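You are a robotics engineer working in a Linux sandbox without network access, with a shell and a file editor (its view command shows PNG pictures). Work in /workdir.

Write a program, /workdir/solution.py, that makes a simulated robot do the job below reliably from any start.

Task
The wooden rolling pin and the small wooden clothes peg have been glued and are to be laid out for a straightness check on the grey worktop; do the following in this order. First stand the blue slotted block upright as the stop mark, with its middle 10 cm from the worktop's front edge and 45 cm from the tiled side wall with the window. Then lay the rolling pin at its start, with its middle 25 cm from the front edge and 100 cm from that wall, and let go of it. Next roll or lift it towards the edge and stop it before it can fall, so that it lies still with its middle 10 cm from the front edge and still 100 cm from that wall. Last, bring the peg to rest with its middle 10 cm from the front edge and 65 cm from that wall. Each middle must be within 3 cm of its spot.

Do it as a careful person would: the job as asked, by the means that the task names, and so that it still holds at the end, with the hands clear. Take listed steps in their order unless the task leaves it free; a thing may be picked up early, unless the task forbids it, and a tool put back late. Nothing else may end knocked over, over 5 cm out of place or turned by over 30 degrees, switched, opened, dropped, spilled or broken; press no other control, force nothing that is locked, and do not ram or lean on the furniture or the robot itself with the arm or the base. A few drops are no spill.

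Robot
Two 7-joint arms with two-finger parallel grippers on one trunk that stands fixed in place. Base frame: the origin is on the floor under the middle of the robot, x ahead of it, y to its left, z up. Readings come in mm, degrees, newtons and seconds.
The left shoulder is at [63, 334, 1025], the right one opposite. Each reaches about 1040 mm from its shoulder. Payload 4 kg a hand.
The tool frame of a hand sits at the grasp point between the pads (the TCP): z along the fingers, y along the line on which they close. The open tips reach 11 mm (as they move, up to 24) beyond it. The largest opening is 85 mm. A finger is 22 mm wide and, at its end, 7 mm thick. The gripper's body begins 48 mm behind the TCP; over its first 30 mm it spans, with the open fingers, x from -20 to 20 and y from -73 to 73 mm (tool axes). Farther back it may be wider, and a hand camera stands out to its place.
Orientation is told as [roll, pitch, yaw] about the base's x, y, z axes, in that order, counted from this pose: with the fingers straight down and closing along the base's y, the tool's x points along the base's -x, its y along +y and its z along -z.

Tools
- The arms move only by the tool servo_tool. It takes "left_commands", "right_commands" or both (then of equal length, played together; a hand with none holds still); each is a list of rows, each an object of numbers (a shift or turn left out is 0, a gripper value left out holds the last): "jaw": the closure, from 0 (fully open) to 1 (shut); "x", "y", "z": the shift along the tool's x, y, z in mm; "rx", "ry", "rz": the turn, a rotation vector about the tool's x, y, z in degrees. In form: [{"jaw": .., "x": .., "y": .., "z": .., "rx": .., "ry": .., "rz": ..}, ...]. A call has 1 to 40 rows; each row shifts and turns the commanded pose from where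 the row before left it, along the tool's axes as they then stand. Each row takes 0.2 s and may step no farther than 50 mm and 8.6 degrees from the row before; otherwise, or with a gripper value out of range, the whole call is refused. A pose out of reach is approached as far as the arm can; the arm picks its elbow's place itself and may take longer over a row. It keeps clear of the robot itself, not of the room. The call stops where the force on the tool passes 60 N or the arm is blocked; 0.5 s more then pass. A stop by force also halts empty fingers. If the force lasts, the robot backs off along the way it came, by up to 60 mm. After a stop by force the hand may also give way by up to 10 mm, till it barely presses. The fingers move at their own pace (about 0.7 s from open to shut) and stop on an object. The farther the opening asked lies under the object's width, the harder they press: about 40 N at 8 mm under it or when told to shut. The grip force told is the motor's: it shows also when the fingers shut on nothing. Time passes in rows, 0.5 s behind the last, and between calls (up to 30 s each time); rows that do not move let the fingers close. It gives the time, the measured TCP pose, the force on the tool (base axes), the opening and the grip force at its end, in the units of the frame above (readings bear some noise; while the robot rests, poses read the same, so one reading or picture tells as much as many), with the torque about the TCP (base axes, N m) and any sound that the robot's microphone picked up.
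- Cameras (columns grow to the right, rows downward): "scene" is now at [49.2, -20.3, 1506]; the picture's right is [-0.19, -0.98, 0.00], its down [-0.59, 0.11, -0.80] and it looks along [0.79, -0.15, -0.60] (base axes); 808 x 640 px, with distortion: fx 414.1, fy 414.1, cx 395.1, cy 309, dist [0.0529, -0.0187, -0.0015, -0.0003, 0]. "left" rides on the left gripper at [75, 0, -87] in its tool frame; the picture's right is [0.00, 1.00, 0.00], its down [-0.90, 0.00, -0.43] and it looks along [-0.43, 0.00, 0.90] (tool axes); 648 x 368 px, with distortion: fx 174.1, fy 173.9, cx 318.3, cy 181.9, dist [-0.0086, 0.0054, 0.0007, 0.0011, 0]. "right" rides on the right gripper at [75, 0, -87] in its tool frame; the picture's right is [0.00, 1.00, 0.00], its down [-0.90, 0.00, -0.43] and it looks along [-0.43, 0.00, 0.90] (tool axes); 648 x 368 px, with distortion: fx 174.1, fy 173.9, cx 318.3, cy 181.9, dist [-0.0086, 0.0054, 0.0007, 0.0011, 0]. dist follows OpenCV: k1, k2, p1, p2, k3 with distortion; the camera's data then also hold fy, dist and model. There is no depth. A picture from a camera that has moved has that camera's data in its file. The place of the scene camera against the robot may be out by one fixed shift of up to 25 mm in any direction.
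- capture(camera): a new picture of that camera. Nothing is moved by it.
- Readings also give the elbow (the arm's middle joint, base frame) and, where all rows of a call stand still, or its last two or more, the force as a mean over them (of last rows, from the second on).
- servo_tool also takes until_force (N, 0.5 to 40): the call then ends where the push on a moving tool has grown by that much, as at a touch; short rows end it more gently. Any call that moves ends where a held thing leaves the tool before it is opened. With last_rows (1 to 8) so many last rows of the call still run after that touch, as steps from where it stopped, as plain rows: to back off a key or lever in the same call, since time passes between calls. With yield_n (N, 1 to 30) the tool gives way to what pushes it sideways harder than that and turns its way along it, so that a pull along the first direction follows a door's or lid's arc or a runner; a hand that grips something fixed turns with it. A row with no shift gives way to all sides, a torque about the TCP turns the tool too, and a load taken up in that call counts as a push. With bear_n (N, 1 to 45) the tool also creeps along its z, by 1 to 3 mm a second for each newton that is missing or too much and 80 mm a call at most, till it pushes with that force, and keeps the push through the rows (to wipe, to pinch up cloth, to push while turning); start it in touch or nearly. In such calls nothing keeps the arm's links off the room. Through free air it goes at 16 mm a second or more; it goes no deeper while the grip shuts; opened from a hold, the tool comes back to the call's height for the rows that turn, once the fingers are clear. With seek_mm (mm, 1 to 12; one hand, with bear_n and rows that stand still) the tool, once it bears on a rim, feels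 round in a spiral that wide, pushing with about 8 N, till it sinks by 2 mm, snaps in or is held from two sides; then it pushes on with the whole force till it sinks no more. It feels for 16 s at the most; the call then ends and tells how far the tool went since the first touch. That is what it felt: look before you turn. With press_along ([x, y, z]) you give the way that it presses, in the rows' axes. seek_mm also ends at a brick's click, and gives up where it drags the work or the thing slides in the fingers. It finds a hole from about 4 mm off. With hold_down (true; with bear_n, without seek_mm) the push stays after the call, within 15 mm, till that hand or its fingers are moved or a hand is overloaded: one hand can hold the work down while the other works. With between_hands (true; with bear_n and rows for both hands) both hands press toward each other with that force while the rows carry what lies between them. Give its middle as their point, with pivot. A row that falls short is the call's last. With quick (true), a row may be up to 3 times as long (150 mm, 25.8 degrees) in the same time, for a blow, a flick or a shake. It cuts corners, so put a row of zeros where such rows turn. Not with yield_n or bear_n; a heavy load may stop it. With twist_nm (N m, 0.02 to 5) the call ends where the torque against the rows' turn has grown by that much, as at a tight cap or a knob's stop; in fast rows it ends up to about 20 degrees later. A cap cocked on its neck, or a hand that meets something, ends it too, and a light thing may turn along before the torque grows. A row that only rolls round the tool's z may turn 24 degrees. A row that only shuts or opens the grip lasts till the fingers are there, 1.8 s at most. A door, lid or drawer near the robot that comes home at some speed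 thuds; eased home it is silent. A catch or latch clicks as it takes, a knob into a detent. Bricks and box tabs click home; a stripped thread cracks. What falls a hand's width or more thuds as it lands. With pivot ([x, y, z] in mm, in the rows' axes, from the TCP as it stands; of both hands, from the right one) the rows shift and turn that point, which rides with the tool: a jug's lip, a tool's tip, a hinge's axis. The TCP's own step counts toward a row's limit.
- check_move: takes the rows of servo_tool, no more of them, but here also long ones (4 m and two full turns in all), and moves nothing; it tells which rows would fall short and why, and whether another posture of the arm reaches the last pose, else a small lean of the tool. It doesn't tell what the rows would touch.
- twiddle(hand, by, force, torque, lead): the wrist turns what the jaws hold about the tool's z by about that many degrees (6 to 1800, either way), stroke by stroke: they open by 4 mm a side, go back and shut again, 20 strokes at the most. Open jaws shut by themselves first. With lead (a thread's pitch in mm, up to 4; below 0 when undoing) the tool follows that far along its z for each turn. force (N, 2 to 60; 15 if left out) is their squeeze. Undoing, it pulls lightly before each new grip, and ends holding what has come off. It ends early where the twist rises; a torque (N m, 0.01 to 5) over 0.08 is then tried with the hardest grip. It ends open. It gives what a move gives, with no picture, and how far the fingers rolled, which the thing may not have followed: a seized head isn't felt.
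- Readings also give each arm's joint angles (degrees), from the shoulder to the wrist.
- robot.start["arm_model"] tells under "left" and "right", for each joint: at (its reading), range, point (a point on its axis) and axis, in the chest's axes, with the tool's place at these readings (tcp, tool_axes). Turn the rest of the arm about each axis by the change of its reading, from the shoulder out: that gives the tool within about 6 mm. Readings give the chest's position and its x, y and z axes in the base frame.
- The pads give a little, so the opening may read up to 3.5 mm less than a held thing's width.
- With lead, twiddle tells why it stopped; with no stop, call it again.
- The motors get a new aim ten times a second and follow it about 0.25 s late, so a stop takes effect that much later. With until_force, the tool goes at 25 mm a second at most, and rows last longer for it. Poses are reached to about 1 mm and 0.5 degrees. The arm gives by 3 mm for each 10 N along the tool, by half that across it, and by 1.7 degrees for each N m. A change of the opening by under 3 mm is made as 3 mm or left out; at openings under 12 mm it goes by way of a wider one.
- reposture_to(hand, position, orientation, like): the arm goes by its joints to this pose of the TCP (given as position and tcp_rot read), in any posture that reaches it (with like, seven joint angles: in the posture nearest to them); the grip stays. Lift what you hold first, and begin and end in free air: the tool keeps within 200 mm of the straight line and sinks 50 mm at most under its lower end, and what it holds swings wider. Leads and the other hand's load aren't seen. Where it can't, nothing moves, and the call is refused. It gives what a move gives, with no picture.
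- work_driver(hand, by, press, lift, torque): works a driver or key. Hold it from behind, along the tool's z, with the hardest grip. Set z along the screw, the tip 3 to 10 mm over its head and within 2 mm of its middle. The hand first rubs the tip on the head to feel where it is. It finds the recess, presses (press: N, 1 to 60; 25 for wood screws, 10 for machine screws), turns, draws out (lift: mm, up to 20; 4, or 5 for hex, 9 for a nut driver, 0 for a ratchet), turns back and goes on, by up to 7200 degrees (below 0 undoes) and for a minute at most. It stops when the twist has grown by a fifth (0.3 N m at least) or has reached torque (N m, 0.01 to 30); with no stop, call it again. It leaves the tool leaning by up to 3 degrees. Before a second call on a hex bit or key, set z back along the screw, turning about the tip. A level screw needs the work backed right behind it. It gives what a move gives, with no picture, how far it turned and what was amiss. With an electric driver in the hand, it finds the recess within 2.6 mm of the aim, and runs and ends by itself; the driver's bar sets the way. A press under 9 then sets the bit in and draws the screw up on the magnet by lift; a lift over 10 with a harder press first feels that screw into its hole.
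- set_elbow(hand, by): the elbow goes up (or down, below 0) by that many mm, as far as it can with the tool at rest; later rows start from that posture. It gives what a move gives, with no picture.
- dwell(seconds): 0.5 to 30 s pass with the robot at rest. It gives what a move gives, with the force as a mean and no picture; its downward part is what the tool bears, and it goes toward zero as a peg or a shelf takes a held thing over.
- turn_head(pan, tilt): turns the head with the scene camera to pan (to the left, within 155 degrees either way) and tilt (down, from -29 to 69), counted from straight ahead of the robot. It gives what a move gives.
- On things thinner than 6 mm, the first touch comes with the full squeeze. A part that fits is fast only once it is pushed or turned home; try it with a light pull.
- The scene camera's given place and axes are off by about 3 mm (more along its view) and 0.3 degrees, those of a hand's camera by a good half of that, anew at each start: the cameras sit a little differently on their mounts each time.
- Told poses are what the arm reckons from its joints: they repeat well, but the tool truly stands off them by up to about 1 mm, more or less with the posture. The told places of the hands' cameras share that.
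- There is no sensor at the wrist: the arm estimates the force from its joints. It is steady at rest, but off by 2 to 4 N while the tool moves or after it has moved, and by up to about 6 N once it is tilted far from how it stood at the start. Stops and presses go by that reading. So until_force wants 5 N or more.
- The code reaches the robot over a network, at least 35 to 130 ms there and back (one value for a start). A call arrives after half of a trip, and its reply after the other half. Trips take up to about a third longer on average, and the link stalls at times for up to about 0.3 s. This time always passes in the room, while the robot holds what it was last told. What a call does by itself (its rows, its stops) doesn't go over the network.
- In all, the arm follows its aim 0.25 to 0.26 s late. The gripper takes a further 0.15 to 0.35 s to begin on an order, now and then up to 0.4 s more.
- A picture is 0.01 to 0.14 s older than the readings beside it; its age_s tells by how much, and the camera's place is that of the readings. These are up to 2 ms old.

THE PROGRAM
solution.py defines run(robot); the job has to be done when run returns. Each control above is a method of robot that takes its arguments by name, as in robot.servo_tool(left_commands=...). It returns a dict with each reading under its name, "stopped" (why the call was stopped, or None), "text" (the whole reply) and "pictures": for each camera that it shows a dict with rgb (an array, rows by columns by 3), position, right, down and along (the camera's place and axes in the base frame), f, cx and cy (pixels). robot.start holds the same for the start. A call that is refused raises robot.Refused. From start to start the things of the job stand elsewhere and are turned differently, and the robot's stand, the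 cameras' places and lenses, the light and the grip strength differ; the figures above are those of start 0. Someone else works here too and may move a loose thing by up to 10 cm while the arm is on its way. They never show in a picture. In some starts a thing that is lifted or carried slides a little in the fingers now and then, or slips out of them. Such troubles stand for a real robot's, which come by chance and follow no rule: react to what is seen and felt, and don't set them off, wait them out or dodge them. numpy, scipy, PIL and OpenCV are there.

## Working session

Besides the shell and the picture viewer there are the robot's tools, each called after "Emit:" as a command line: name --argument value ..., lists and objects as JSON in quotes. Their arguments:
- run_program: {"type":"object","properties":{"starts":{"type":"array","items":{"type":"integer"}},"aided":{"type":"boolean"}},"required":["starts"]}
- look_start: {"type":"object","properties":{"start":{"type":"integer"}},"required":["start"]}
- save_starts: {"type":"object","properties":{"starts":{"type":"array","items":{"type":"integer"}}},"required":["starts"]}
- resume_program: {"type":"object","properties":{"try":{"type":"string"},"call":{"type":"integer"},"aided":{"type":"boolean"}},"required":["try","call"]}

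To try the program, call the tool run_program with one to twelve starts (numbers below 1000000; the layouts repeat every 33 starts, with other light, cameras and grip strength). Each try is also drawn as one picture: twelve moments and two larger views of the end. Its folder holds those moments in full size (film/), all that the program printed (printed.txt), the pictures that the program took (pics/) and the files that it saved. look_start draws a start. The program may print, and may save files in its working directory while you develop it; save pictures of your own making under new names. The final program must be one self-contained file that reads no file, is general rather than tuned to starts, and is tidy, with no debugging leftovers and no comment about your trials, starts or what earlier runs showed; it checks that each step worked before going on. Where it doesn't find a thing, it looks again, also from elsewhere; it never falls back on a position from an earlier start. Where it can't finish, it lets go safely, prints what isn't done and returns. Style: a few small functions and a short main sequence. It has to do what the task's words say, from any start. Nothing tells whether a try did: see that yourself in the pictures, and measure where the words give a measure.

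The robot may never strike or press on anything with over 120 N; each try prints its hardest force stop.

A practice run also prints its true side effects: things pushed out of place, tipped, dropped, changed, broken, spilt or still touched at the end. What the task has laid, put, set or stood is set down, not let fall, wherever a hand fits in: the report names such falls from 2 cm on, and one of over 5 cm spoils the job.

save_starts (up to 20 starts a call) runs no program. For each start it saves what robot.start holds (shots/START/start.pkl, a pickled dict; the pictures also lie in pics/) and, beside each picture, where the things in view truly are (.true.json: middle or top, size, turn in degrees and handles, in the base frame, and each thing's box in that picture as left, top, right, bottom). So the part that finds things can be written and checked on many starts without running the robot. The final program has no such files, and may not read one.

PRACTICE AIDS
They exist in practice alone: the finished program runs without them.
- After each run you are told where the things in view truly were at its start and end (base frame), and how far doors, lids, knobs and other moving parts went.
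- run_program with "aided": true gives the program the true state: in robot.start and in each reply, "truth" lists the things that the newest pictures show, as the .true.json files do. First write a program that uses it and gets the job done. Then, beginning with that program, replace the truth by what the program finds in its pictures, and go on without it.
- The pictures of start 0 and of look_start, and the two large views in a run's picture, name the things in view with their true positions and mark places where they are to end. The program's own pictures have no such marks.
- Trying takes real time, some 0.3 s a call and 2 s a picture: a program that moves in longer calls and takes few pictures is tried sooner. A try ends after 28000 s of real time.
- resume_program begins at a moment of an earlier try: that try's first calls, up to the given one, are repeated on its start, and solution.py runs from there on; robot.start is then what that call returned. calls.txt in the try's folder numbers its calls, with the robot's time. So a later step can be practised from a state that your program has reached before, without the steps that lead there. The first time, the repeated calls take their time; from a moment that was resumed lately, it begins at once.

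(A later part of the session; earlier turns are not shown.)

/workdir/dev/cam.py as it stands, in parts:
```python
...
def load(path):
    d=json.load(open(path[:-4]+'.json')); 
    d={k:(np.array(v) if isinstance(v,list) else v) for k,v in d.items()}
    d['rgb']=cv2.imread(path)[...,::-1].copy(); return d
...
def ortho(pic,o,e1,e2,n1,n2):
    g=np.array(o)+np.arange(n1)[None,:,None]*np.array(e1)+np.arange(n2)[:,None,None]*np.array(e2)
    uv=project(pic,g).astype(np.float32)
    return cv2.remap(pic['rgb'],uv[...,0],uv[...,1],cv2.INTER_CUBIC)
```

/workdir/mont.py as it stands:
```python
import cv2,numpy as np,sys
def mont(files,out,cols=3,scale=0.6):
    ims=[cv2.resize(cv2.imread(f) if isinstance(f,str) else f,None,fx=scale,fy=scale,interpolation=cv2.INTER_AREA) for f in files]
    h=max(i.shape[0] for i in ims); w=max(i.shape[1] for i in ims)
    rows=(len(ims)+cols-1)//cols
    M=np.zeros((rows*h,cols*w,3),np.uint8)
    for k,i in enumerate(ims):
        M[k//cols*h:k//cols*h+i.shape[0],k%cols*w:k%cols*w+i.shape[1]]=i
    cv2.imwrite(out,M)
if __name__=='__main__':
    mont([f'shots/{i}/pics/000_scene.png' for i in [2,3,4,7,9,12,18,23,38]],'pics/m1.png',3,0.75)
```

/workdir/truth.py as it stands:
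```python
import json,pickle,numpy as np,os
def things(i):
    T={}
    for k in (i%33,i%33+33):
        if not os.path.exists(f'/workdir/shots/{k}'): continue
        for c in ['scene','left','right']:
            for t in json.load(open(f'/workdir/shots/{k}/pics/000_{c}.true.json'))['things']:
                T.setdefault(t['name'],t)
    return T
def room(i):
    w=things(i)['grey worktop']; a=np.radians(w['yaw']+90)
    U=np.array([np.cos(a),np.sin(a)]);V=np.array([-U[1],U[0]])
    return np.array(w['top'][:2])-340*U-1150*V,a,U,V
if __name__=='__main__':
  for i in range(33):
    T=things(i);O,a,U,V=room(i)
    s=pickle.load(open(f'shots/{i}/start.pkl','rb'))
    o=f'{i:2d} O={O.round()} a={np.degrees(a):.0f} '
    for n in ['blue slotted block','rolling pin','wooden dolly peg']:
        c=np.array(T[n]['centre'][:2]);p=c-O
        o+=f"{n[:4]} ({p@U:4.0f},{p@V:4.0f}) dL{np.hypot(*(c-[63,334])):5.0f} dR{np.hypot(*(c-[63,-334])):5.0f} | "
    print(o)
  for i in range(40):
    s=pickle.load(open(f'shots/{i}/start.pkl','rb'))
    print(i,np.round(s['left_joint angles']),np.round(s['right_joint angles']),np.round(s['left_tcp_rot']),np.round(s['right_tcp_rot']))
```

View /workdir/pics/a.png

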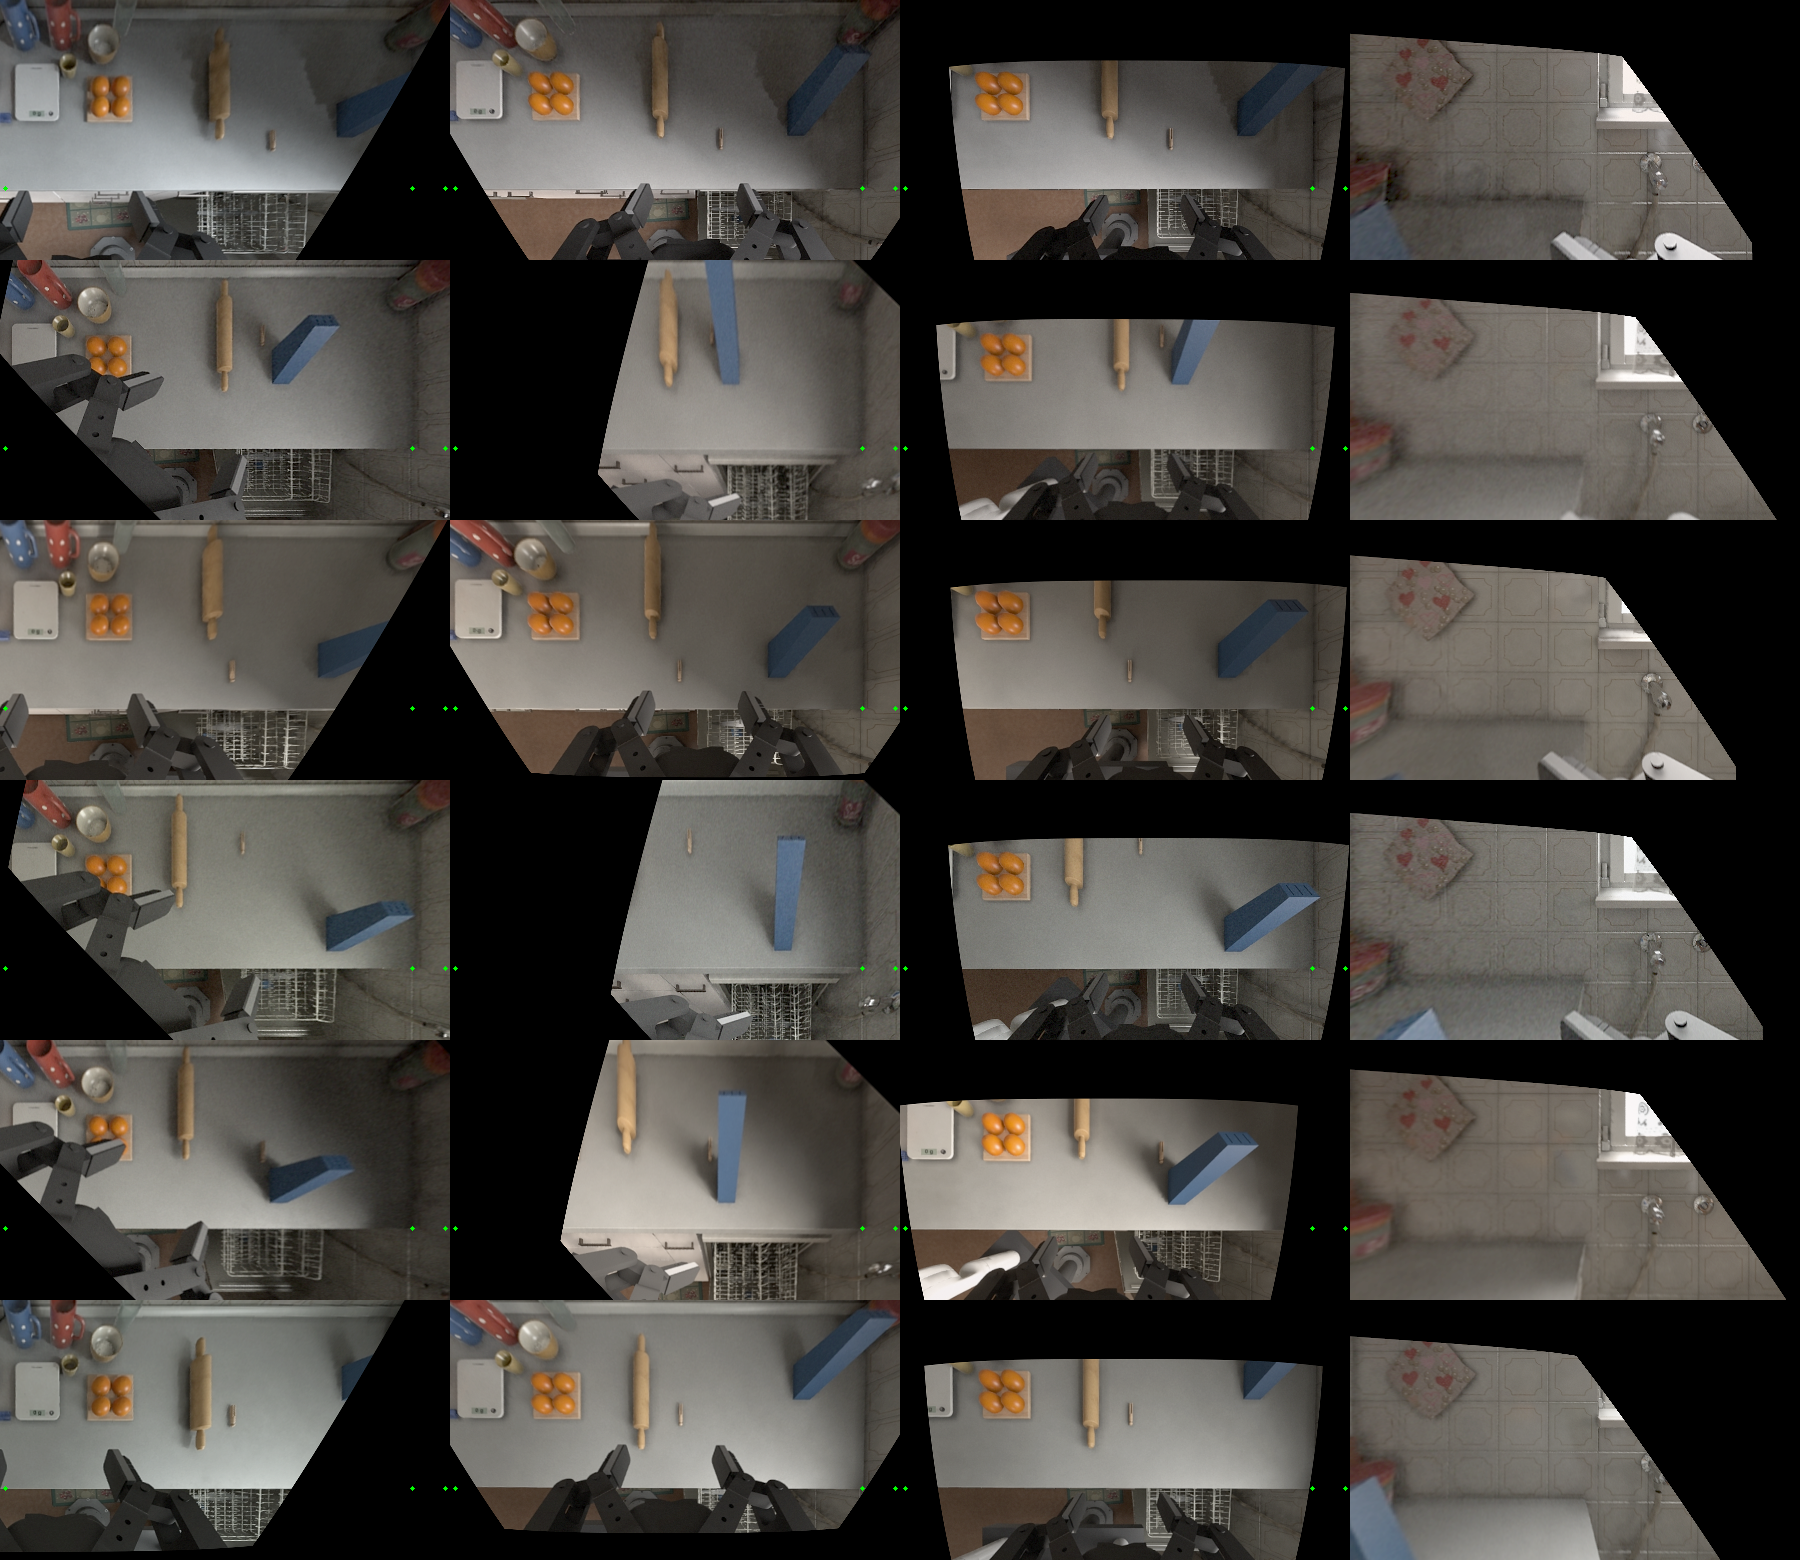

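```bash
cd /workdir; cat > dev/p1_head.py <<'E'
"""Lays out the slotted block, the rolling pin and the peg on the worktop.

Lengths are in mm and angles in degrees. The place of a thing is (x, y, yaw) in the base frame.
Everything is found with the two hand cameras.
"""
from collections import namedtuple
from itertools import product

import cv2
import numpy as np
from scipy.spatial.distance import cdist
from scipy.spatial.transform import Rotation

TOP = 920.0                       # height of the worktop
UP = np.array([0.0, 0.0, 1.0])


class Trouble(Exception):
    """A step did not work."""


# ---------------------------------------------------------------- geometry

def heading(angle):
    return np.array([np.cos(np.radians(angle)), np.sin(np.radians(angle)), 0.0])


def yawed(angle):
    return np.column_stack([heading(angle), heading(angle + 90), UP])


def wrapped(angle, period=360):
    return (angle + period / 2) % period - period / 2


def placed(points, place):
    """Points of a thing's own frame in the base frame."""
    return np.asarray(points) @ yawed(place[2]).T + [place[0], place[1], TOP]


def distance(a, b):
    return np.hypot(a[0] - b[0], a[1] - b[1])


class Worktop(namedtuple("Worktop", "angle edge wall")):
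    """The direction from the front edge inwards, and the offsets of edge and side wall."""

    def point(self, from_edge, from_wall, z=TOP):
        return yawed(self.angle) @ [self.edge + from_edge, self.wall + from_wall, z]

    def measure(self, points):
        """Distances of points from the front edge and from the wall."""
        flat = np.asarray(points)[..., :2] @ yawed(self.angle)[:2, :2]
        return flat[..., 0] - self.edge, flat[..., 1] - self.wall


# ---------------------------------------------------------------- the things

# parts: convex pieces of the outline; balls: (x, y, z, radius) for clearances;
# tint: how much redder than the worktop it looks; period: the turn after which it looks the same.
Thing = namedtuple("Thing", "name parts balls width height tint period")


def rod(height, rings):
    """Outline points of a lying round piece, from (x, radius) pairs."""
    around = np.radians(np.arange(0, 360, 22.5))
    return np.array([(x, r * np.cos(a), height + r * np.sin(a)) for x, r in rings for a in around])


def beads(height, first, last, radius):
    count = int((last - first) / radius * 1.5) + 2
    return [(x, 0, height, radius) for x in np.linspace(first, last, count)]


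def make_block():
    profile = np.array([(-68, 0), (68, 0), (68, 166), (22, 186)], float)
    corners = np.array([(x, y, z) for x, z in profile for y in (-34, 34)])
    balls = [(x, y, z, 2) for z in np.linspace(2, 184, 14) for y in np.linspace(-32, 32, 5)
             for x in np.linspace(-66 + z * 90 / 186, 66, 8)]
    return Thing("block", [corners], np.array(balls), 68, 186, -0.45, 360)


def make_pin():
    barrel = rod(27.5, [(-130, 24), (-126, 27.5), (126, 27.5), (130, 24)])
    handles = [rod(27.5, [(130 * s, 10), (180 * s, 14), (202 * s, 13), (210 * s, 7)]) for s in (-1, 1)]
    balls = beads(27.5, -115, 115, 28) + beads(27.5, -197, -140, 14) + beads(27.5, 140, 197, 14)
    return Thing("rolling pin", [barrel] + handles, np.array(balls), 55, 55, 0.45, 180)


def make_peg():
    body = rod(6.7, [(-42, 4), (-38, 6.7), (38, 6.7), (42, 4)])
    return Thing("peg", [body], np.array(beads(6.7, -36, 36, 7)), 13, 13.5, 0.25, 180)


BLOCK, PIN, PEG = make_block(), make_pin(), make_peg()


E
cat > dev/p2_see.py <<'E'
# ---------------------------------------------------------------- seeing

class Picture:
    """A hand camera's picture, with the ray of each pixel and the pixels that the fingers leave free."""

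    def __init__(self, shot, opening):
        self.rgb = shot["rgb"].astype(np.float32)
        self.eye = np.array(shot["position"], float)
        self.axes = np.array([shot["right"], shot["down"], shot["along"]], float)
        self.lens = np.array([[shot["f"], 0, shot["cx"]], [0, shot.get("fy", shot["f"]), shot["cy"]], [0, 0, 1]])
        self.dist = np.array(shot.get("dist", np.zeros(5)), float)
        rows, columns = self.rgb.shape[:2]
        pixels = np.dstack(np.meshgrid(np.arange(columns), np.arange(rows))).astype(float)
        flat = cv2.undistortPoints(pixels.reshape(-1, 1, 2), self.lens, self.dist).reshape(rows, columns, 2)
        self.rays = flat @ self.axes[:2] + self.axes[2]
        side, down = np.abs(flat[..., 0]), flat[..., 1]
        between_fingers = (side < opening / 270 - 0.02) & (down < 0.54)
        self.free = (down < 0.05) | (side > 0.6 + down) | between_fingers

    def project(self, points):
        """Pixels of points; those behind the camera fall far outside the picture."""
        local = (points - self.eye) @ self.axes.T
        x, y = (np.clip(local[..., i] / np.maximum(local[..., 2], 1e-3), -3, 3) for i in (0, 1))
        k1, k2, p1, p2, k3 = self.dist
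        r = np.minimum(x * x + y * y, 5)
        gain = 1 + r * (k1 + r * (k2 + r * k3))
        bent = np.stack([x * gain + 2 * p1 * x * y + p2 * (r + 2 * x * x),
                         y * gain + 2 * p2 * x * y + p1 * (r + 2 * y * y)], -1)
        return bent * self.lens.diagonal()[:2] + self.lens[:2, 2]

    def on_level(self, z):
        """Where each pixel's ray meets the level z."""
        return self.eye + self.rays * ((z - self.eye[2]) / np.minimum(self.rays[..., 2:], -1e-3))

    def sample(self, image, points):
        pixels = self.project(points).astype(np.float32)
        return cv2.remap(image, pixels[..., 0], pixels[..., 1], cv2.INTER_LINEAR)


def blurred(image, sigma):
    return cv2.GaussianBlur(image, (0, 0), sigma)


def contour_points(picture):
    """The picture's contours, laid on the level of the worktop."""
    light = blurred(np.log(picture.rgb + 12), 1.0) * 1000
    dx, dy = (cv2.Sobel(light, cv2.CV_32F, *order).astype(np.int16) for order in ((1, 0), (0, 1)))
    contours = cv2.Canny(dx, dy, 200, 350, L2gradient=True) > 0
    points = picture.on_level(TOP)[contours & picture.free][:, :2]
    return points[np.hypot(*points.T) < 1400]


def find_edge(pictures):
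    """The front edge: the long straight contour with a bare surface behind it. Gives (angle, offset)."""
    points = np.vstack([contour_points(picture) for picture in pictures])
    offsets = np.arange(250, 900, 2.0)
    best = (0, 0, 0)
    for angle in np.arange(-70, 70, 0.25):
        count = np.histogram(points @ heading(angle)[:2], offsets)[0]
        on_line = np.convolve(count, np.ones(4), "valid")
        behind = np.lib.stride_tricks.sliding_window_view(on_line[6:], 40).max(axis=1)
        score = on_line[:len(behind)] - 2 * behind
        best = max(best, (score.max(), angle, offsets[score.argmax()] + 4))
    score, angle, offset = best
    if score < 60:
        raise Trouble("the worktop's front edge is not seen")
    for band in (5, 4, 3):
        across, along = (points @ yawed(angle)[:2, :2]).T
        near = np.abs(across - offset) < band
        slope, offset = np.polyfit(along[near], across[near], 1)
        angle -= np.degrees(slope)
    return angle, offset


def find_wall(pictures, angle, edge):
    """The side wall's offset: the plane on which the tile pattern of all the pictures coincides."""
    def pattern(picture):
        light = np.log(picture.rgb.mean(axis=2) + 8)
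        return np.clip(blurred(light, 1.0) - blurred(light, 3.0), -0.03, 0.03) * picture.free

    patterns = [pattern(picture) for picture in pictures]
    along, z = np.meshgrid(edge + np.arange(-30, 560, 3.0), TOP + np.arange(20, 400, 3.0))
    grid = along[..., None] * heading(angle) + z[..., None] * UP
    nearest = min(picture.eye @ heading(angle + 90) for picture in pictures)
    offsets = nearest - np.arange(150, 1000, 2.0)
    scores = []
    for offset in offsets:
        plane = grid + offset * heading(angle + 90)
        views = [picture.sample(image, plane).ravel() for picture, image in zip(pictures, patterns)]
        views = np.array([view / (np.linalg.norm(view) + 1e-6) for view in views])
        scores.append((views @ views.T)[np.triu_indices(len(views), 1)].mean())
    scores = np.array(scores)
    wall = offsets[scores.argmax()]
    DEBUG['wall'] = (scores.max(), scores[np.abs(offsets - wall) > 40].max())
    if scores.max() < max(0.1, 1.3 * scores[np.abs(offsets - wall) > 40].max()):
        raise Trouble("the side wall is not seen")
    return wall
DEBUG = {}

E
cat > dev/t4.py <<'E'
import sys,glob,time; sys.path[:0]=['dev','.']
from cam import load
from truth import room
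exec(open('dev/p1_head.py').read()+open('dev/p2_see.py').read())
for d in sorted(glob.glob('runs/006_start*')):
    i=int(d.split('start')[1]); f=sorted(glob.glob(d+'/pics/*.png'))
    O,a,U,V=room(i); a=np.degrees(a)
    P=[Picture(load(x),85) for x in f[:2]+f[3:]]
    o=f'{i:2d} '
    t=time.time()
    for name,idx in (('start',[0,1]),('park',[2,3]),('all4',[0,1,2,3]),('L',[4]),('R',[5]),('LR',[4,5])):
        try:
            an,e=find_edge([P[k] for k in idx]); o+=f'{name} {an-a:5.2f} {e-O@U:5.1f} | '
        except Trouble: o+=name+' FAIL | '
    t1=time.time()
    try: w=find_wall(P[6:9],an,e)
    except Trouble: w=np.nan
    W=Worktop(an,e,w)
    err=[W.point(*g)[:2]-(O+g[0]*U+g[1]*V) for g in ((100,450),(250,1000))]
    print(o,np.round(DEBUG['wall'],2),np.round(err,1).tolist(),f'{t1-t:.1f} {time.time()-t1:.1f}')
E
python3 dev/t4.py
```

```text
 1 start -0.36  -5.4 | park -0.25  -7.6 | all4 -0.31  -5.9 | L -0.06  -5.8 | R -0.15  -4.0 | LR -0.02  -4.9 |  [0.71 0.25] [[-5.0, 2.0], [-4.9, 2.0]] 1.1 2.1
12 start  0.01  -9.7 | park  0.06  -3.4 | all4  0.54  -8.5 | L  0.04  -3.9 | R  0.09  -3.4 | LR  0.07  -3.5 |  [0.57 0.26] [[-2.6, -1.5], [-3.3, -1.8]] 1.6 2.1
18 start -0.20  -6.2 | park -0.00  -2.9 | all4 -0.11  -4.8 | L  0.06  -2.7 | R -0.02  -4.0 | LR -0.02  -3.7 |  [0.8  0.29] [[-4.0, 4.1], [-3.8, 4.1]] 1.3 2.8
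 2 start -0.37  -6.4 | park  0.03  -7.9 | all4 -0.32  -6.7 | L  0.12  -7.0 | R  0.02  -4.9 | LR  0.13  -6.1 |  [0.68 0.27] [[-4.5, 4.9], [-5.8, 5.3]] 1.8 2.3
23 start -0.14  -7.8 | park -0.15  -2.9 | all4  0.12  -6.8 | L -0.08  -5.6 | R -0.21  -7.6 | LR -0.20  -7.1 |  [0.78 0.52] [[-11.0, -2.6], [-9.2, -1.6]] 1.2 1.9
28 start -0.13  -8.0 | park  0.06  -4.1 | all4 -0.15  -7.7 | L  0.08  -4.5 | R -0.23   0.1 | LR  0.08  -4.4 |  [0.77 0.31] [[-3.4, -6.3], [-4.2, -6.0]] 1.0 2.9
 3 start  0.08  -4.1 | park  0.30  -8.1 | all4 -0.01  -4.4 | L  0.03  -9.3 | R  0.03  -4.2 | LR  0.20  -7.1 |  [0.61 0.23] [[-5.1, 0.5], [-7.1, 1.0]] 1.9 2.5
 4 start -0.10 -10.5 | park -0.03  -5.6 | all4  0.31  -8.2 | L  0.06  -4.5 | R -0.12  -4.8 | LR -0.04  -5.0 |  [0.65 0.38] [[-3.0, -4.6], [-2.6, -4.4]] 1.8 2.4
 5 start -0.35  -5.7 | park -0.02  -6.7 | all4 -0.25  -6.7 | L -0.22  -7.1 | R -0.15  -3.2 | LR -0.06  -5.0 |  [0.72 0.28] [[-5.6, -1.6], [-5.0, -1.8]] 1.1 2.2
 7 start -0.05  -3.2 | park -0.30  -7.6 | all4 -0.31  -5.6 | L -0.04  -4.4 | R -0.05  -3.8 | LR -0.02  -4.1 |  [0.76 0.28] [[-4.3, 0.8], [-4.1, 0.7]] 1.3 2.1
 8 start -0.01  -7.4 | park -0.14  -7.7 | all4 -0.02  -8.1 | L  0.15  -3.7 | R -0.16  -5.0 | LR -0.02  -5.3 |  [0.69 0.25] [[-5.6, 1.0], [-5.3, 0.9]] 1.6 2.4
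 9 start  0.27  -9.3 | park -0.31 -10.0 | all4  0.09  -9.7 | L -0.04  -7.6 | R -0.07  -5.6 | LR  0.01  -6.6 |  [0.77 0.3 ] [[-6.5, 0.4], [-6.6, 0.4]] 1.3 2.0
```

```bash
cd /workdir; cat > dev/t5.py <<'E'
import sys,glob,time; sys.path[:0]=['dev','.']
from cam import *
from truth import room
for f,i in [('runs/004_start0/pics/027_right.png',0),('runs/004_start0/pics/009_right.png',0),('runs/005_start0/pics/108_right.png',0),('runs/006_start9/pics/008_left.png',9),('runs/006_start3/pics/008_left.png',3),('runs/006_start3/pics/012_right.png',3)]:
    p=load(f); O,a,U,V=room(i)
    y0=p['position'][1]+ (250 if 'right' in f else 0)
    im=ortho(p,(O[0]-14,y0-20,920),(2,0,0),(0,1,0),14,40).astype(float).mean((0,2))
    print(f[-25:],p['position'],im.round())
print(np.arange(-14,14,2))
E
python3 dev/t5.py
```

```text
start0/pics/027_right.png [ 673.5 -242.2 1140. ] [ 42.  44.  44.  43.  40.  47. 129. 148. 142. 142. 141. 142. 143. 143.]
start0/pics/009_right.png [ 712.3 -450.1 1360.7] [12. 12. 12. 13. 13. 18. 30. 42. 44. 48. 51. 55. 59. 63.]
start0/pics/108_right.png [ 688.9 -350.5 1159.7] [ 50.  49.  49.  48.  45.  55. 141. 159. 153. 153. 153. 152. 153. 153.]
_start9/pics/008_left.png [ 501.3  334.4 1333.2] [24. 30. 34. 39. 60. 82. 88. 86. 84. 85. 85. 85. 84. 84.]
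_start3/pics/008_left.png [ 551.2  335.4 1332.5] [ 63.  74.  89. 131. 158. 153. 151. 150. 149. 148. 148. 147. 146. 145.]
start3/pics/012_right.png [ 551.2 -335.8 1332.9] [ 57.  64.  67.  65.  65. 115. 163. 172. 162. 162. 161. 159. 159. 158.]
[-14 -12 -10  -8  -6  -4  -2   0   2   4   6   8  10  12]
```

```bash
cd /workdir; cat > dev/t6.py <<'E'
import sys,glob,time; sys.path[:0]=['dev','.']
from cam import load
from truth import room
from mont import mont
exec(open('dev/p1_head.py').read()+open('dev/p2_see.py').read())
ims=[]
for d in sorted(glob.glob('runs/006_start*')):
    i=int(d.split('start')[1]); f=sorted(glob.glob(d+'/pics/*.png'))
    O,a,U,V=room(i); W=Worktop(np.degrees(a),O@U,O@V)
    p=Picture(load(f[-1]),85)
    s=blurred(p.rgb,0.8)+6
    t=np.log(s[...,0]/s[...,2])
    u,v=W.measure(p.on_level(TOP)); ok=p.free&(u>10)&(u<640)&(v>20)&(v<1110)
    t-=np.median(t[ok])
    im=cv2.applyColorMap(np.clip(128+t*300,0,255).astype(np.uint8),cv2.COLORMAP_TURBO)
    im[~p.free]//=3
    ims.append(im[:280,60:])
mont(ims,'pics/a.png',3,1)
E
python3 dev/t6.py
```

```text
(no output)
```

View /workdir/pics/a.png

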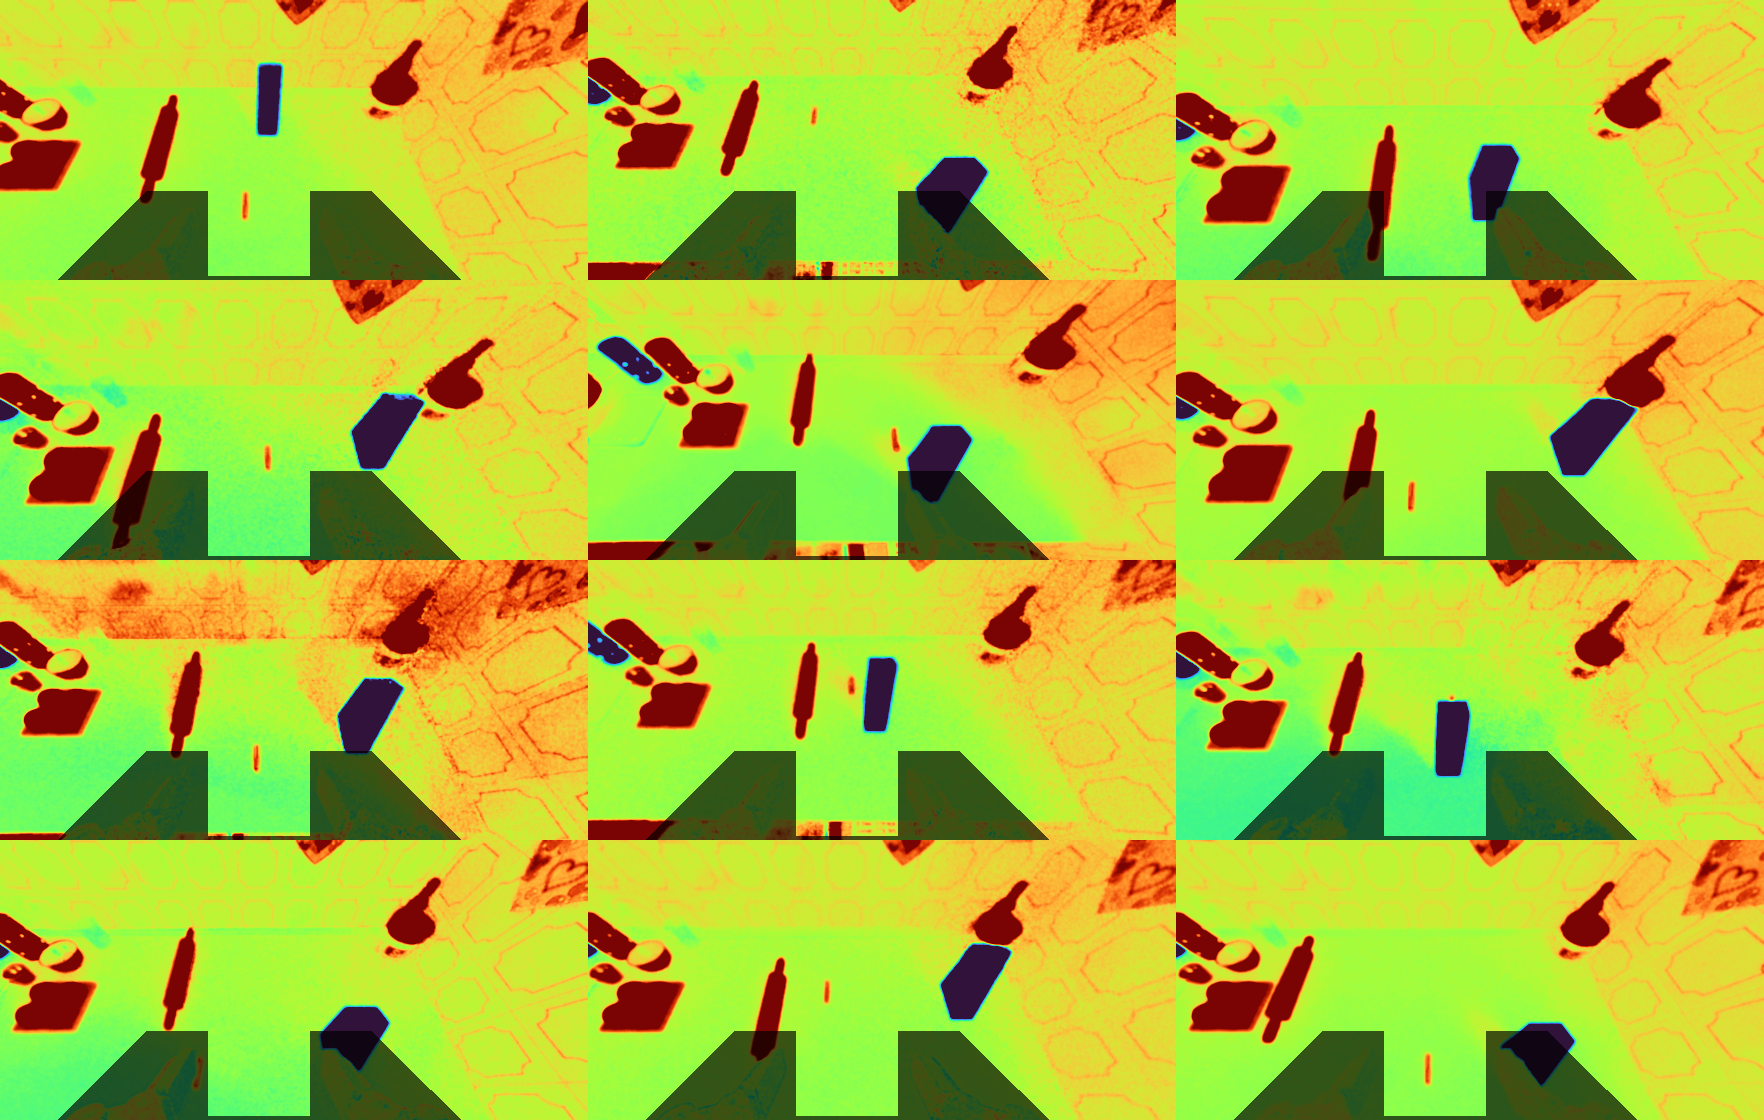

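```bash
cd /workdir; cat > dev/p3_things.py <<'E'
def tint_map(picture, worktop):
    """How much redder (above 0) or bluer each pixel is than the worktop around it."""
    colour = blurred(picture.rgb, 0.7) + 6
    tint = np.log(colour[..., 0] / colour[..., 2])
    from_edge, from_wall = worktop.measure(picture.on_level(TOP))
    surface = picture.free & (from_edge > 10) & (from_edge < 640) & (from_wall > 10) & (from_wall < 1110)
    if surface.sum() < 2000:
        return np.zeros_like(tint)
    tint -= np.median(tint[surface])
    ground = 0
    for limit in (0.22, 0.1):
        bare = (surface & (np.abs(tint - ground) < limit)).astype(np.float32)
        ground = blurred(tint * bare, 12) / (blurred(bare, 12) + 0.01)
    return tint - ground


def outline(picture, thing, place, corner, shape, zoom=1):
    """The thing's silhouette in a window of the picture."""
    mask = np.zeros(shape, np.uint8)
    for part in thing.parts:
        pixels = (picture.project(placed(part, place)) - corner + 0.5) * zoom - 0.5
        cv2.fillConvexPoly(mask, cv2.convexHull(np.round(pixels * 16).astype(np.int32)), 1, cv2.LINE_8, 4)
    return mask


def fit_outline(picture, thing, place, likeness, known):
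    """Shifts and turns the silhouette onto the thing's colour. Gives place, overlap and share in view."""
    pixels = picture.project(placed(np.vstack(thing.parts), place))
    margin = 10 + 0.25 * np.ptp(pixels, axis=0).max()
    corner = np.maximum(pixels.min(axis=0) - margin, -150).astype(int)
    size = np.minimum(pixels.max(axis=0) + margin, np.add(known.shape[::-1], 150)) - corner
    if size.min() < 5:
        return place, 0, 0
    zoom = np.clip(350 / size.max(), 1, 5)
    shape = tuple((size[::-1] * zoom).astype(int))
    window = np.column_stack([np.eye(2) * zoom, (0.5 - corner) * zoom - 0.5])
    likeness, known = (cv2.warpAffine(image.astype(np.float32), window, shape[::-1]) for image in (likeness, known))
    weight = (2 * likeness - 1) * known

    def gain(trial):
        return weight[outline(picture, thing, trial, corner, shape, zoom) > 0].sum()

    place, best = np.array(place, float), gain(place)
    per_mm = np.degrees(1 / np.vstack(thing.parts)[:, 0].max())
    ways = [way for way in product((-1, 0, 1), repeat=3) if 0 < np.count_nonzero(way) < 3]
    for step in (12, 6, 3, 1.5, 0.7):
        for _ in range(10):
            trials = [place + step * (yawed(place[2]) @ way) * [1, 1, per_mm] for way in ways]
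            gains = [gain(trial) for trial in trials]
            if max(gains) <= best:
                break
            place, best = trials[np.argmax(gains)], max(gains)
    inside = outline(picture, thing, place, corner, shape, zoom) > 0
    rim = ~inside & (cv2.distanceTransform((~inside).astype(np.uint8), cv2.DIST_L2, 3) < 0.4 * margin * zoom)
    coloured = (likeness > 0.5) * known
    overlap = coloured[inside].sum() / (known[inside].sum() + coloured[rim].sum() + 1)
    return place, overlap, known[inside].sum() / (inside.sum() + 1)


def likely_places(picture, thing, worktop, coloured):
    """First guesses, from the patches of the thing's colour that have about its size."""
    points = picture.on_level(TOP + thing.height / 2)
    patches, labels = cv2.connectedComponents((coloured & (worktop.measure(points)[1] < 1120)).astype(np.uint8))
    length = np.ptp(np.vstack(thing.parts)[:, 0])
    for label in range(1, patches):
        patch = points[labels == label][:, :2]
        middle = np.median(patch, axis=0)
        from_edge, from_wall = worktop.measure(middle)
        if len(patch) < 12 or not (0 < from_edge < 660 and from_wall > (30 if thing is BLOCK else 160)):
            continue
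        spread, axes = np.linalg.eigh(np.cov(patch.T))
        if thing is BLOCK and len(patch) > 200:
            yield from ((*middle, worktop.angle + turn) for turn in range(0, 360, 60))
        elif thing is not BLOCK and 0.4 < np.sqrt(12 * spread[1]) / length < 1.6:
            yield (*middle, np.degrees(np.arctan2(axes[1, 1], axes[0, 1])))


def find_thing(picture, thing, worktop, tint, places):
    """The thing's place in this picture and how well it shows, or None."""
    likeness = np.clip(tint / thing.tint, 0, 1)
    known = picture.free.copy()
    if thing is not BLOCK:
        # Wood can't be told behind the block or against the brown floor.
        known &= cv2.dilate((tint < BLOCK.tint / 2).astype(np.uint8), np.ones((3, 3))) == 0
        known &= worktop.measure(picture.on_level(TOP))[0] > 2
    if thing is PEG and PIN in places:
        known &= cv2.dilate(outline(picture, PIN, places[PIN], 0, known.shape), np.ones((9, 9))) == 0
    guesses = [places[thing]] if thing in places else []
    guesses += likely_places(picture, thing, worktop, known & (likeness > 0.5))
    best = None
    for guess in guesses:
        place, overlap, in_view = fit_outline(picture, thing, guess, likeness, known)
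        DEBUG.setdefault('fits', []).append((thing.name, place.round(1) if overlap else None, round(overlap, 2), round(in_view, 2)))
        if overlap > thing.overlap and in_view > 0.55 and (best is None or overlap > best[1] + 0.02):
            best = place, overlap, in_view
        if best and best[1] > (1 + thing.overlap) / 2:
            break
    return best


E
python3 - <<'E'
import re
s=open('/workdir/dev/p1_head.py').read()
s=s.replace('''# parts: convex pieces of the outline; balls: (x, y, z, radius) for clearances;
# tint: how much redder than the worktop it looks; period: the turn after which it looks the same.
Thing = namedtuple("Thing", "name parts balls width height tint period")
''','''@dataclass(eq=False)
class Thing:
    name: str
    parts: list          # convex pieces of its shape, as points; x runs along it
    balls: np.ndarray    # rows of (x, y, z, radius) that fill it, for clearances
    width: float
    height: float
    period: float        # the turn after which it is the same again
    tint: float          # how much redder than the worktop it looks
    overlap: float       # how well its silhouette has to fit in a picture
''').replace("from collections import namedtuple\n","from collections import namedtuple\nfrom dataclasses import dataclass\n")
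s=s.replace("68, 186, -0.45, 360)","68, 186, 360, -0.6, 0.8)").replace("55, 55, 0.45, 180)","55, 55, 180, 0.55, 0.7)").replace("13, 13.5, 0.25, 180)","13, 13.5, 180, 0.28, 0.5)")
open('/workdir/dev/p1_head.py','w').write(s)
E
cat > dev/t7.py <<'E'
import sys,glob,time; sys.path[:0]=['dev','.']
from cam import load
from truth import room,things
exec(open('dev/p1_head.py').read()+open('dev/p2_see.py').read()+open('dev/p3_things.py').read())
for d in sorted(glob.glob('runs/006_start*')):
    i=int(d.split('start')[1]); f=sorted(glob.glob(d+'/pics/*.png'))
    O,a,U,V=room(i); W=Worktop(np.degrees(a),O@U-4,O@V); T=things(i)
    out={t:'' for t in (BLOCK,PIN,PEG)}; t0=time.time()
    for x in [f[k] for k in (3,4,5,6,7,10)]:
        p=Picture(load(x),85); tint=tint_map(p,W); places={}
        for t,n in ((BLOCK,'blue slotted block'),(PIN,'rolling pin'),(PEG,'wooden dolly peg')):
            r=find_thing(p,t,W,tint,places)
            if r is None: out[t]+=' '*27+'|'; continue
            places[t]=r[0]
            e=r[0][:2]-T[n]['centre'][:2]
            out[t]+=f'{e@U:5.0f}{e@V:5.0f}{wrapped(r[0][2]-W.angle,t.period):5.0f}  {r[1]:.2f} {r[2]:.2f} |'
    for t in out: print(f'{i:2d} {t.name[:3]}',out[t])
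print(time.time()-t0)
E
python3 dev/t7.py
```

```text
 1 blo    -3    3    3  0.92 1.00 |    4   -2   -4  0.93 1.00 |                           |                           |    4   -1   -1  0.98 0.87 |    2    0   -2  0.94 1.00 |
 1 rol     2    3   -0  0.94 1.00 |    3    2   -0  0.95 1.00 |    0    3    0  0.96 0.63 |    3    0   -0  0.97 0.63 |                           |    4    2   -0  0.96 0.94 |
 1 peg     0    5   -1  0.83 1.00 |    2    2   -0  0.76 1.00 |   -1    7    1  0.88 1.00 |    1    2    0  0.78 1.00 |                           |    2    2   -0  0.79 1.00 |
12 blo     5  -10    1  0.97 1.00 |    8   -1   -1  0.99 1.00 |                           |    5   -3    0  0.98 1.00 |    5   -2   -1  0.98 1.00 |   49  -42  100  0.89 0.75 |
12 rol     5   -2    0  0.95 0.78 |                           |    4   -0    0  0.95 0.60 |    3    2   -0  0.97 0.61 |                           |    2    3   -0  0.96 1.00 |
12 peg     5   -3    1  0.77 1.00 |    5    2   -1  0.87 1.00 |    5   -2    4  0.86 0.63 |    3    2    1  0.79 0.71 |    4    3   -0  0.85 1.00 |    1    4   -0  0.75 1.00 |
18 blo     8   -8    4  0.97 0.84 |    5   -0    0  0.98 1.00 |                           |  -10   -5   60  0.81 0.63 |    5   -0    0  0.97 0.62 |    3   -0   -0  0.97 0.82 |
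18 rol     8   -3   -0  0.95 1.00 |    4    2   -0  0.97 1.00 |    6   -3    0  0.97 0.70 |    2    2   -0  0.96 0.76 |                           |    4    2   -0  0.95 0.57 |
18 peg     5   -2    0  0.86 1.00 |    3    4   -1  0.78 1.00 |    5   -2    0  0.90 1.00 |    2    3    0  0.74 1.00 |                           |                           |
 2 blo                            |   -1    1    0  0.96 1.00 |                           |                           |    4   -1    1  0.97 1.00 |   -0    1    0  0.97 1.00 |
 2 rol     1    1    0  0.90 1.00 |    3    3   -0  0.95 0.86 |    2    1    1  0.96 0.86 |    2    2   -0  0.97 0.86 |                           |                           |
 2 peg     0   -0    1  0.77 1.00 |    2    2    1  0.74 1.00 |                           |    1    2    1  0.73 1.00 |                           |    1    2    0  0.73 1.00 |
23 blo     4   -6    2  0.95 1.00 |    7    2   -4  0.95 1.00 |                           |   -1    1   -2  0.97 1.00 |    4    0   -3  0.97 1.00 |   -1    3   -3  0.97 0.67 |
23 rol     6   -0   -0  0.88 1.00 |    9    5   -0  0.95 1.00 |                           |                           |    2    4   -0  0.96 0.93 |   -0    4   -0  0.93 1.00 |
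23 peg    -0    1    1  0.72 1.00 |   -0    5   -1  0.77 1.00 |    0    2    1  0.86 1.00 |   -4    4    1  0.74 1.00 |                           |   -7    6    1  0.68 1.00 |
28 blo                            |    8   -9   -2  0.98 1.00 |                           |                           |    7  -10    1  0.98 1.00 |    6   -7   -2  0.98 1.00 |
28 rol     4   -0    0  0.94 1.00 |    9    0    0  0.94 1.00 |    5   -1    0  0.97 0.81 |    7   -1   -0  0.96 0.84 |                           |                           |
28 peg     3   -0    1  0.83 1.00 |    7   -0    0  0.79 1.00 |    2    1    1  0.88 1.00 |    7   -0    1  0.76 1.00 |                           |    6    1    0  0.76 1.00 |
 3 blo                            |    4   -0    0  0.98 1.00 |                           |    6   -1   -1  0.99 0.74 |    6   -1    0  0.98 1.00 |    3   -1    0  0.99 0.98 |
 3 rol    -7    5    0  0.90 1.00 |    3    5   -0  0.90 1.00 |   -2    5    1  0.95 0.72 |    3    4    0  0.95 0.72 |    1    3    1  0.97 0.58 |    3    4   -0  0.92 0.96 |
 3 peg    -2    4    1  0.81 1.00 |    3    3    0  0.73 1.00 |   -3    6   -1  0.90 0.92 |    3    3    0  0.77 1.00 |                           |    1    4    1  0.74 1.00 |
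 4 blo     3   -3   -0  0.96 1.00 |   -2   -3    0  0.95 1.00 |                           |    4   -0   -3  0.96 0.61 |   50   -4  177  0.96 0.56 |    1    0   -3  0.94 1.00 |
 4 rol     1    0    0  0.93 1.00 |   -5   -6   -0  0.95 1.00 |    4    2    1  0.96 0.61 |   -1   -1   -0  0.98 0.65 |   -2   -3   -0  0.97 0.76 |    0   -0   -0  0.93 1.00 |
 4 peg     1    1    2  0.65 1.00 |   -1   -4   -3  0.73 0.81 |    1    1    1  0.84 0.99 |   -4    1    1  0.71 1.00 |   -3   -3    1  0.68 0.60 |   -2    0    1  0.61 1.00 |
 5 blo    -2    4    3  0.97 1.00 |   -0    1   -1  0.96 1.00 |                           |    1    1   -2  0.98 0.90 |                           |    2    1   -1  0.97 1.00 |
 5 rol    -2    4   -0  0.93 1.00 |    0   -1   -0  0.93 1.00 |   -1    3   -0  0.96 0.59 |   -1   -3   -0  0.96 0.58 |                           |   -0   -2   -0  0.94 0.97 |
 5 peg    -3    7    0  0.75 1.00 |                           |                           |                           |                           |                           |
 7 blo                            |    3   -2   -1  0.99 1.00 |                           |    3   -3   -1  0.99 1.00 |    4   -1    0  0.99 1.00 |   52  -43  105  0.85 0.56 |
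 7 rol     2    2   -0  0.95 1.00 |    5    2   -0  0.95 1.00 |                           |                           |                           |    5    3   -0  0.95 1.00 |
 7 peg     3    2   -2  0.73 1.00 |    2    3   -1  0.73 1.00 |    2    1    1  0.81 1.00 |    2    2    0  0.72 1.00 |                           |                           |
 8 blo                            |   -0   -3    1  0.98 1.00 |                           |                           |    0   -2    0  0.96 1.00 |    0   -3    0  0.98 1.00 |
 8 rol     6   -6    0  0.94 1.00 |    1   -2   -0  0.95 1.00 |    7   -7    0  0.97 0.89 |    2   -2   -0  0.97 0.93 |                           |    3   -1   -0  0.97 0.60 |
 8 peg     8   -7    1  0.84 1.00 |    1   -2   -0  0.79 1.00 |   10   -9    1  0.86 1.00 |    0   -1   -0  0.82 1.00 |                           |    0   -1    1  0.80 1.00 |
 9 blo                            |   -2    2   -1  0.97 0.95 |                           |   -1    0    1  0.97 1.00 |    1   -2   -2  0.97 1.00 |                           |
 9 rol    -3    4   -0  0.93 1.00 |   -3   -3   -0  0.87 1.00 |   -2    6    1  0.96 0.64 |   -1   -4   -1  0.76 0.62 |                           |    1   -1   -0  0.81 1.00 |
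 9 peg    -1    6    1  0.85 1.00 |   -1    1    1  0.80 1.00 |   -2    8    1  0.92 0.97 |   -2    0   -0  0.80 1.00 |                           |    0    1   -0  0.85 1.00 |
1.92836332321167
```

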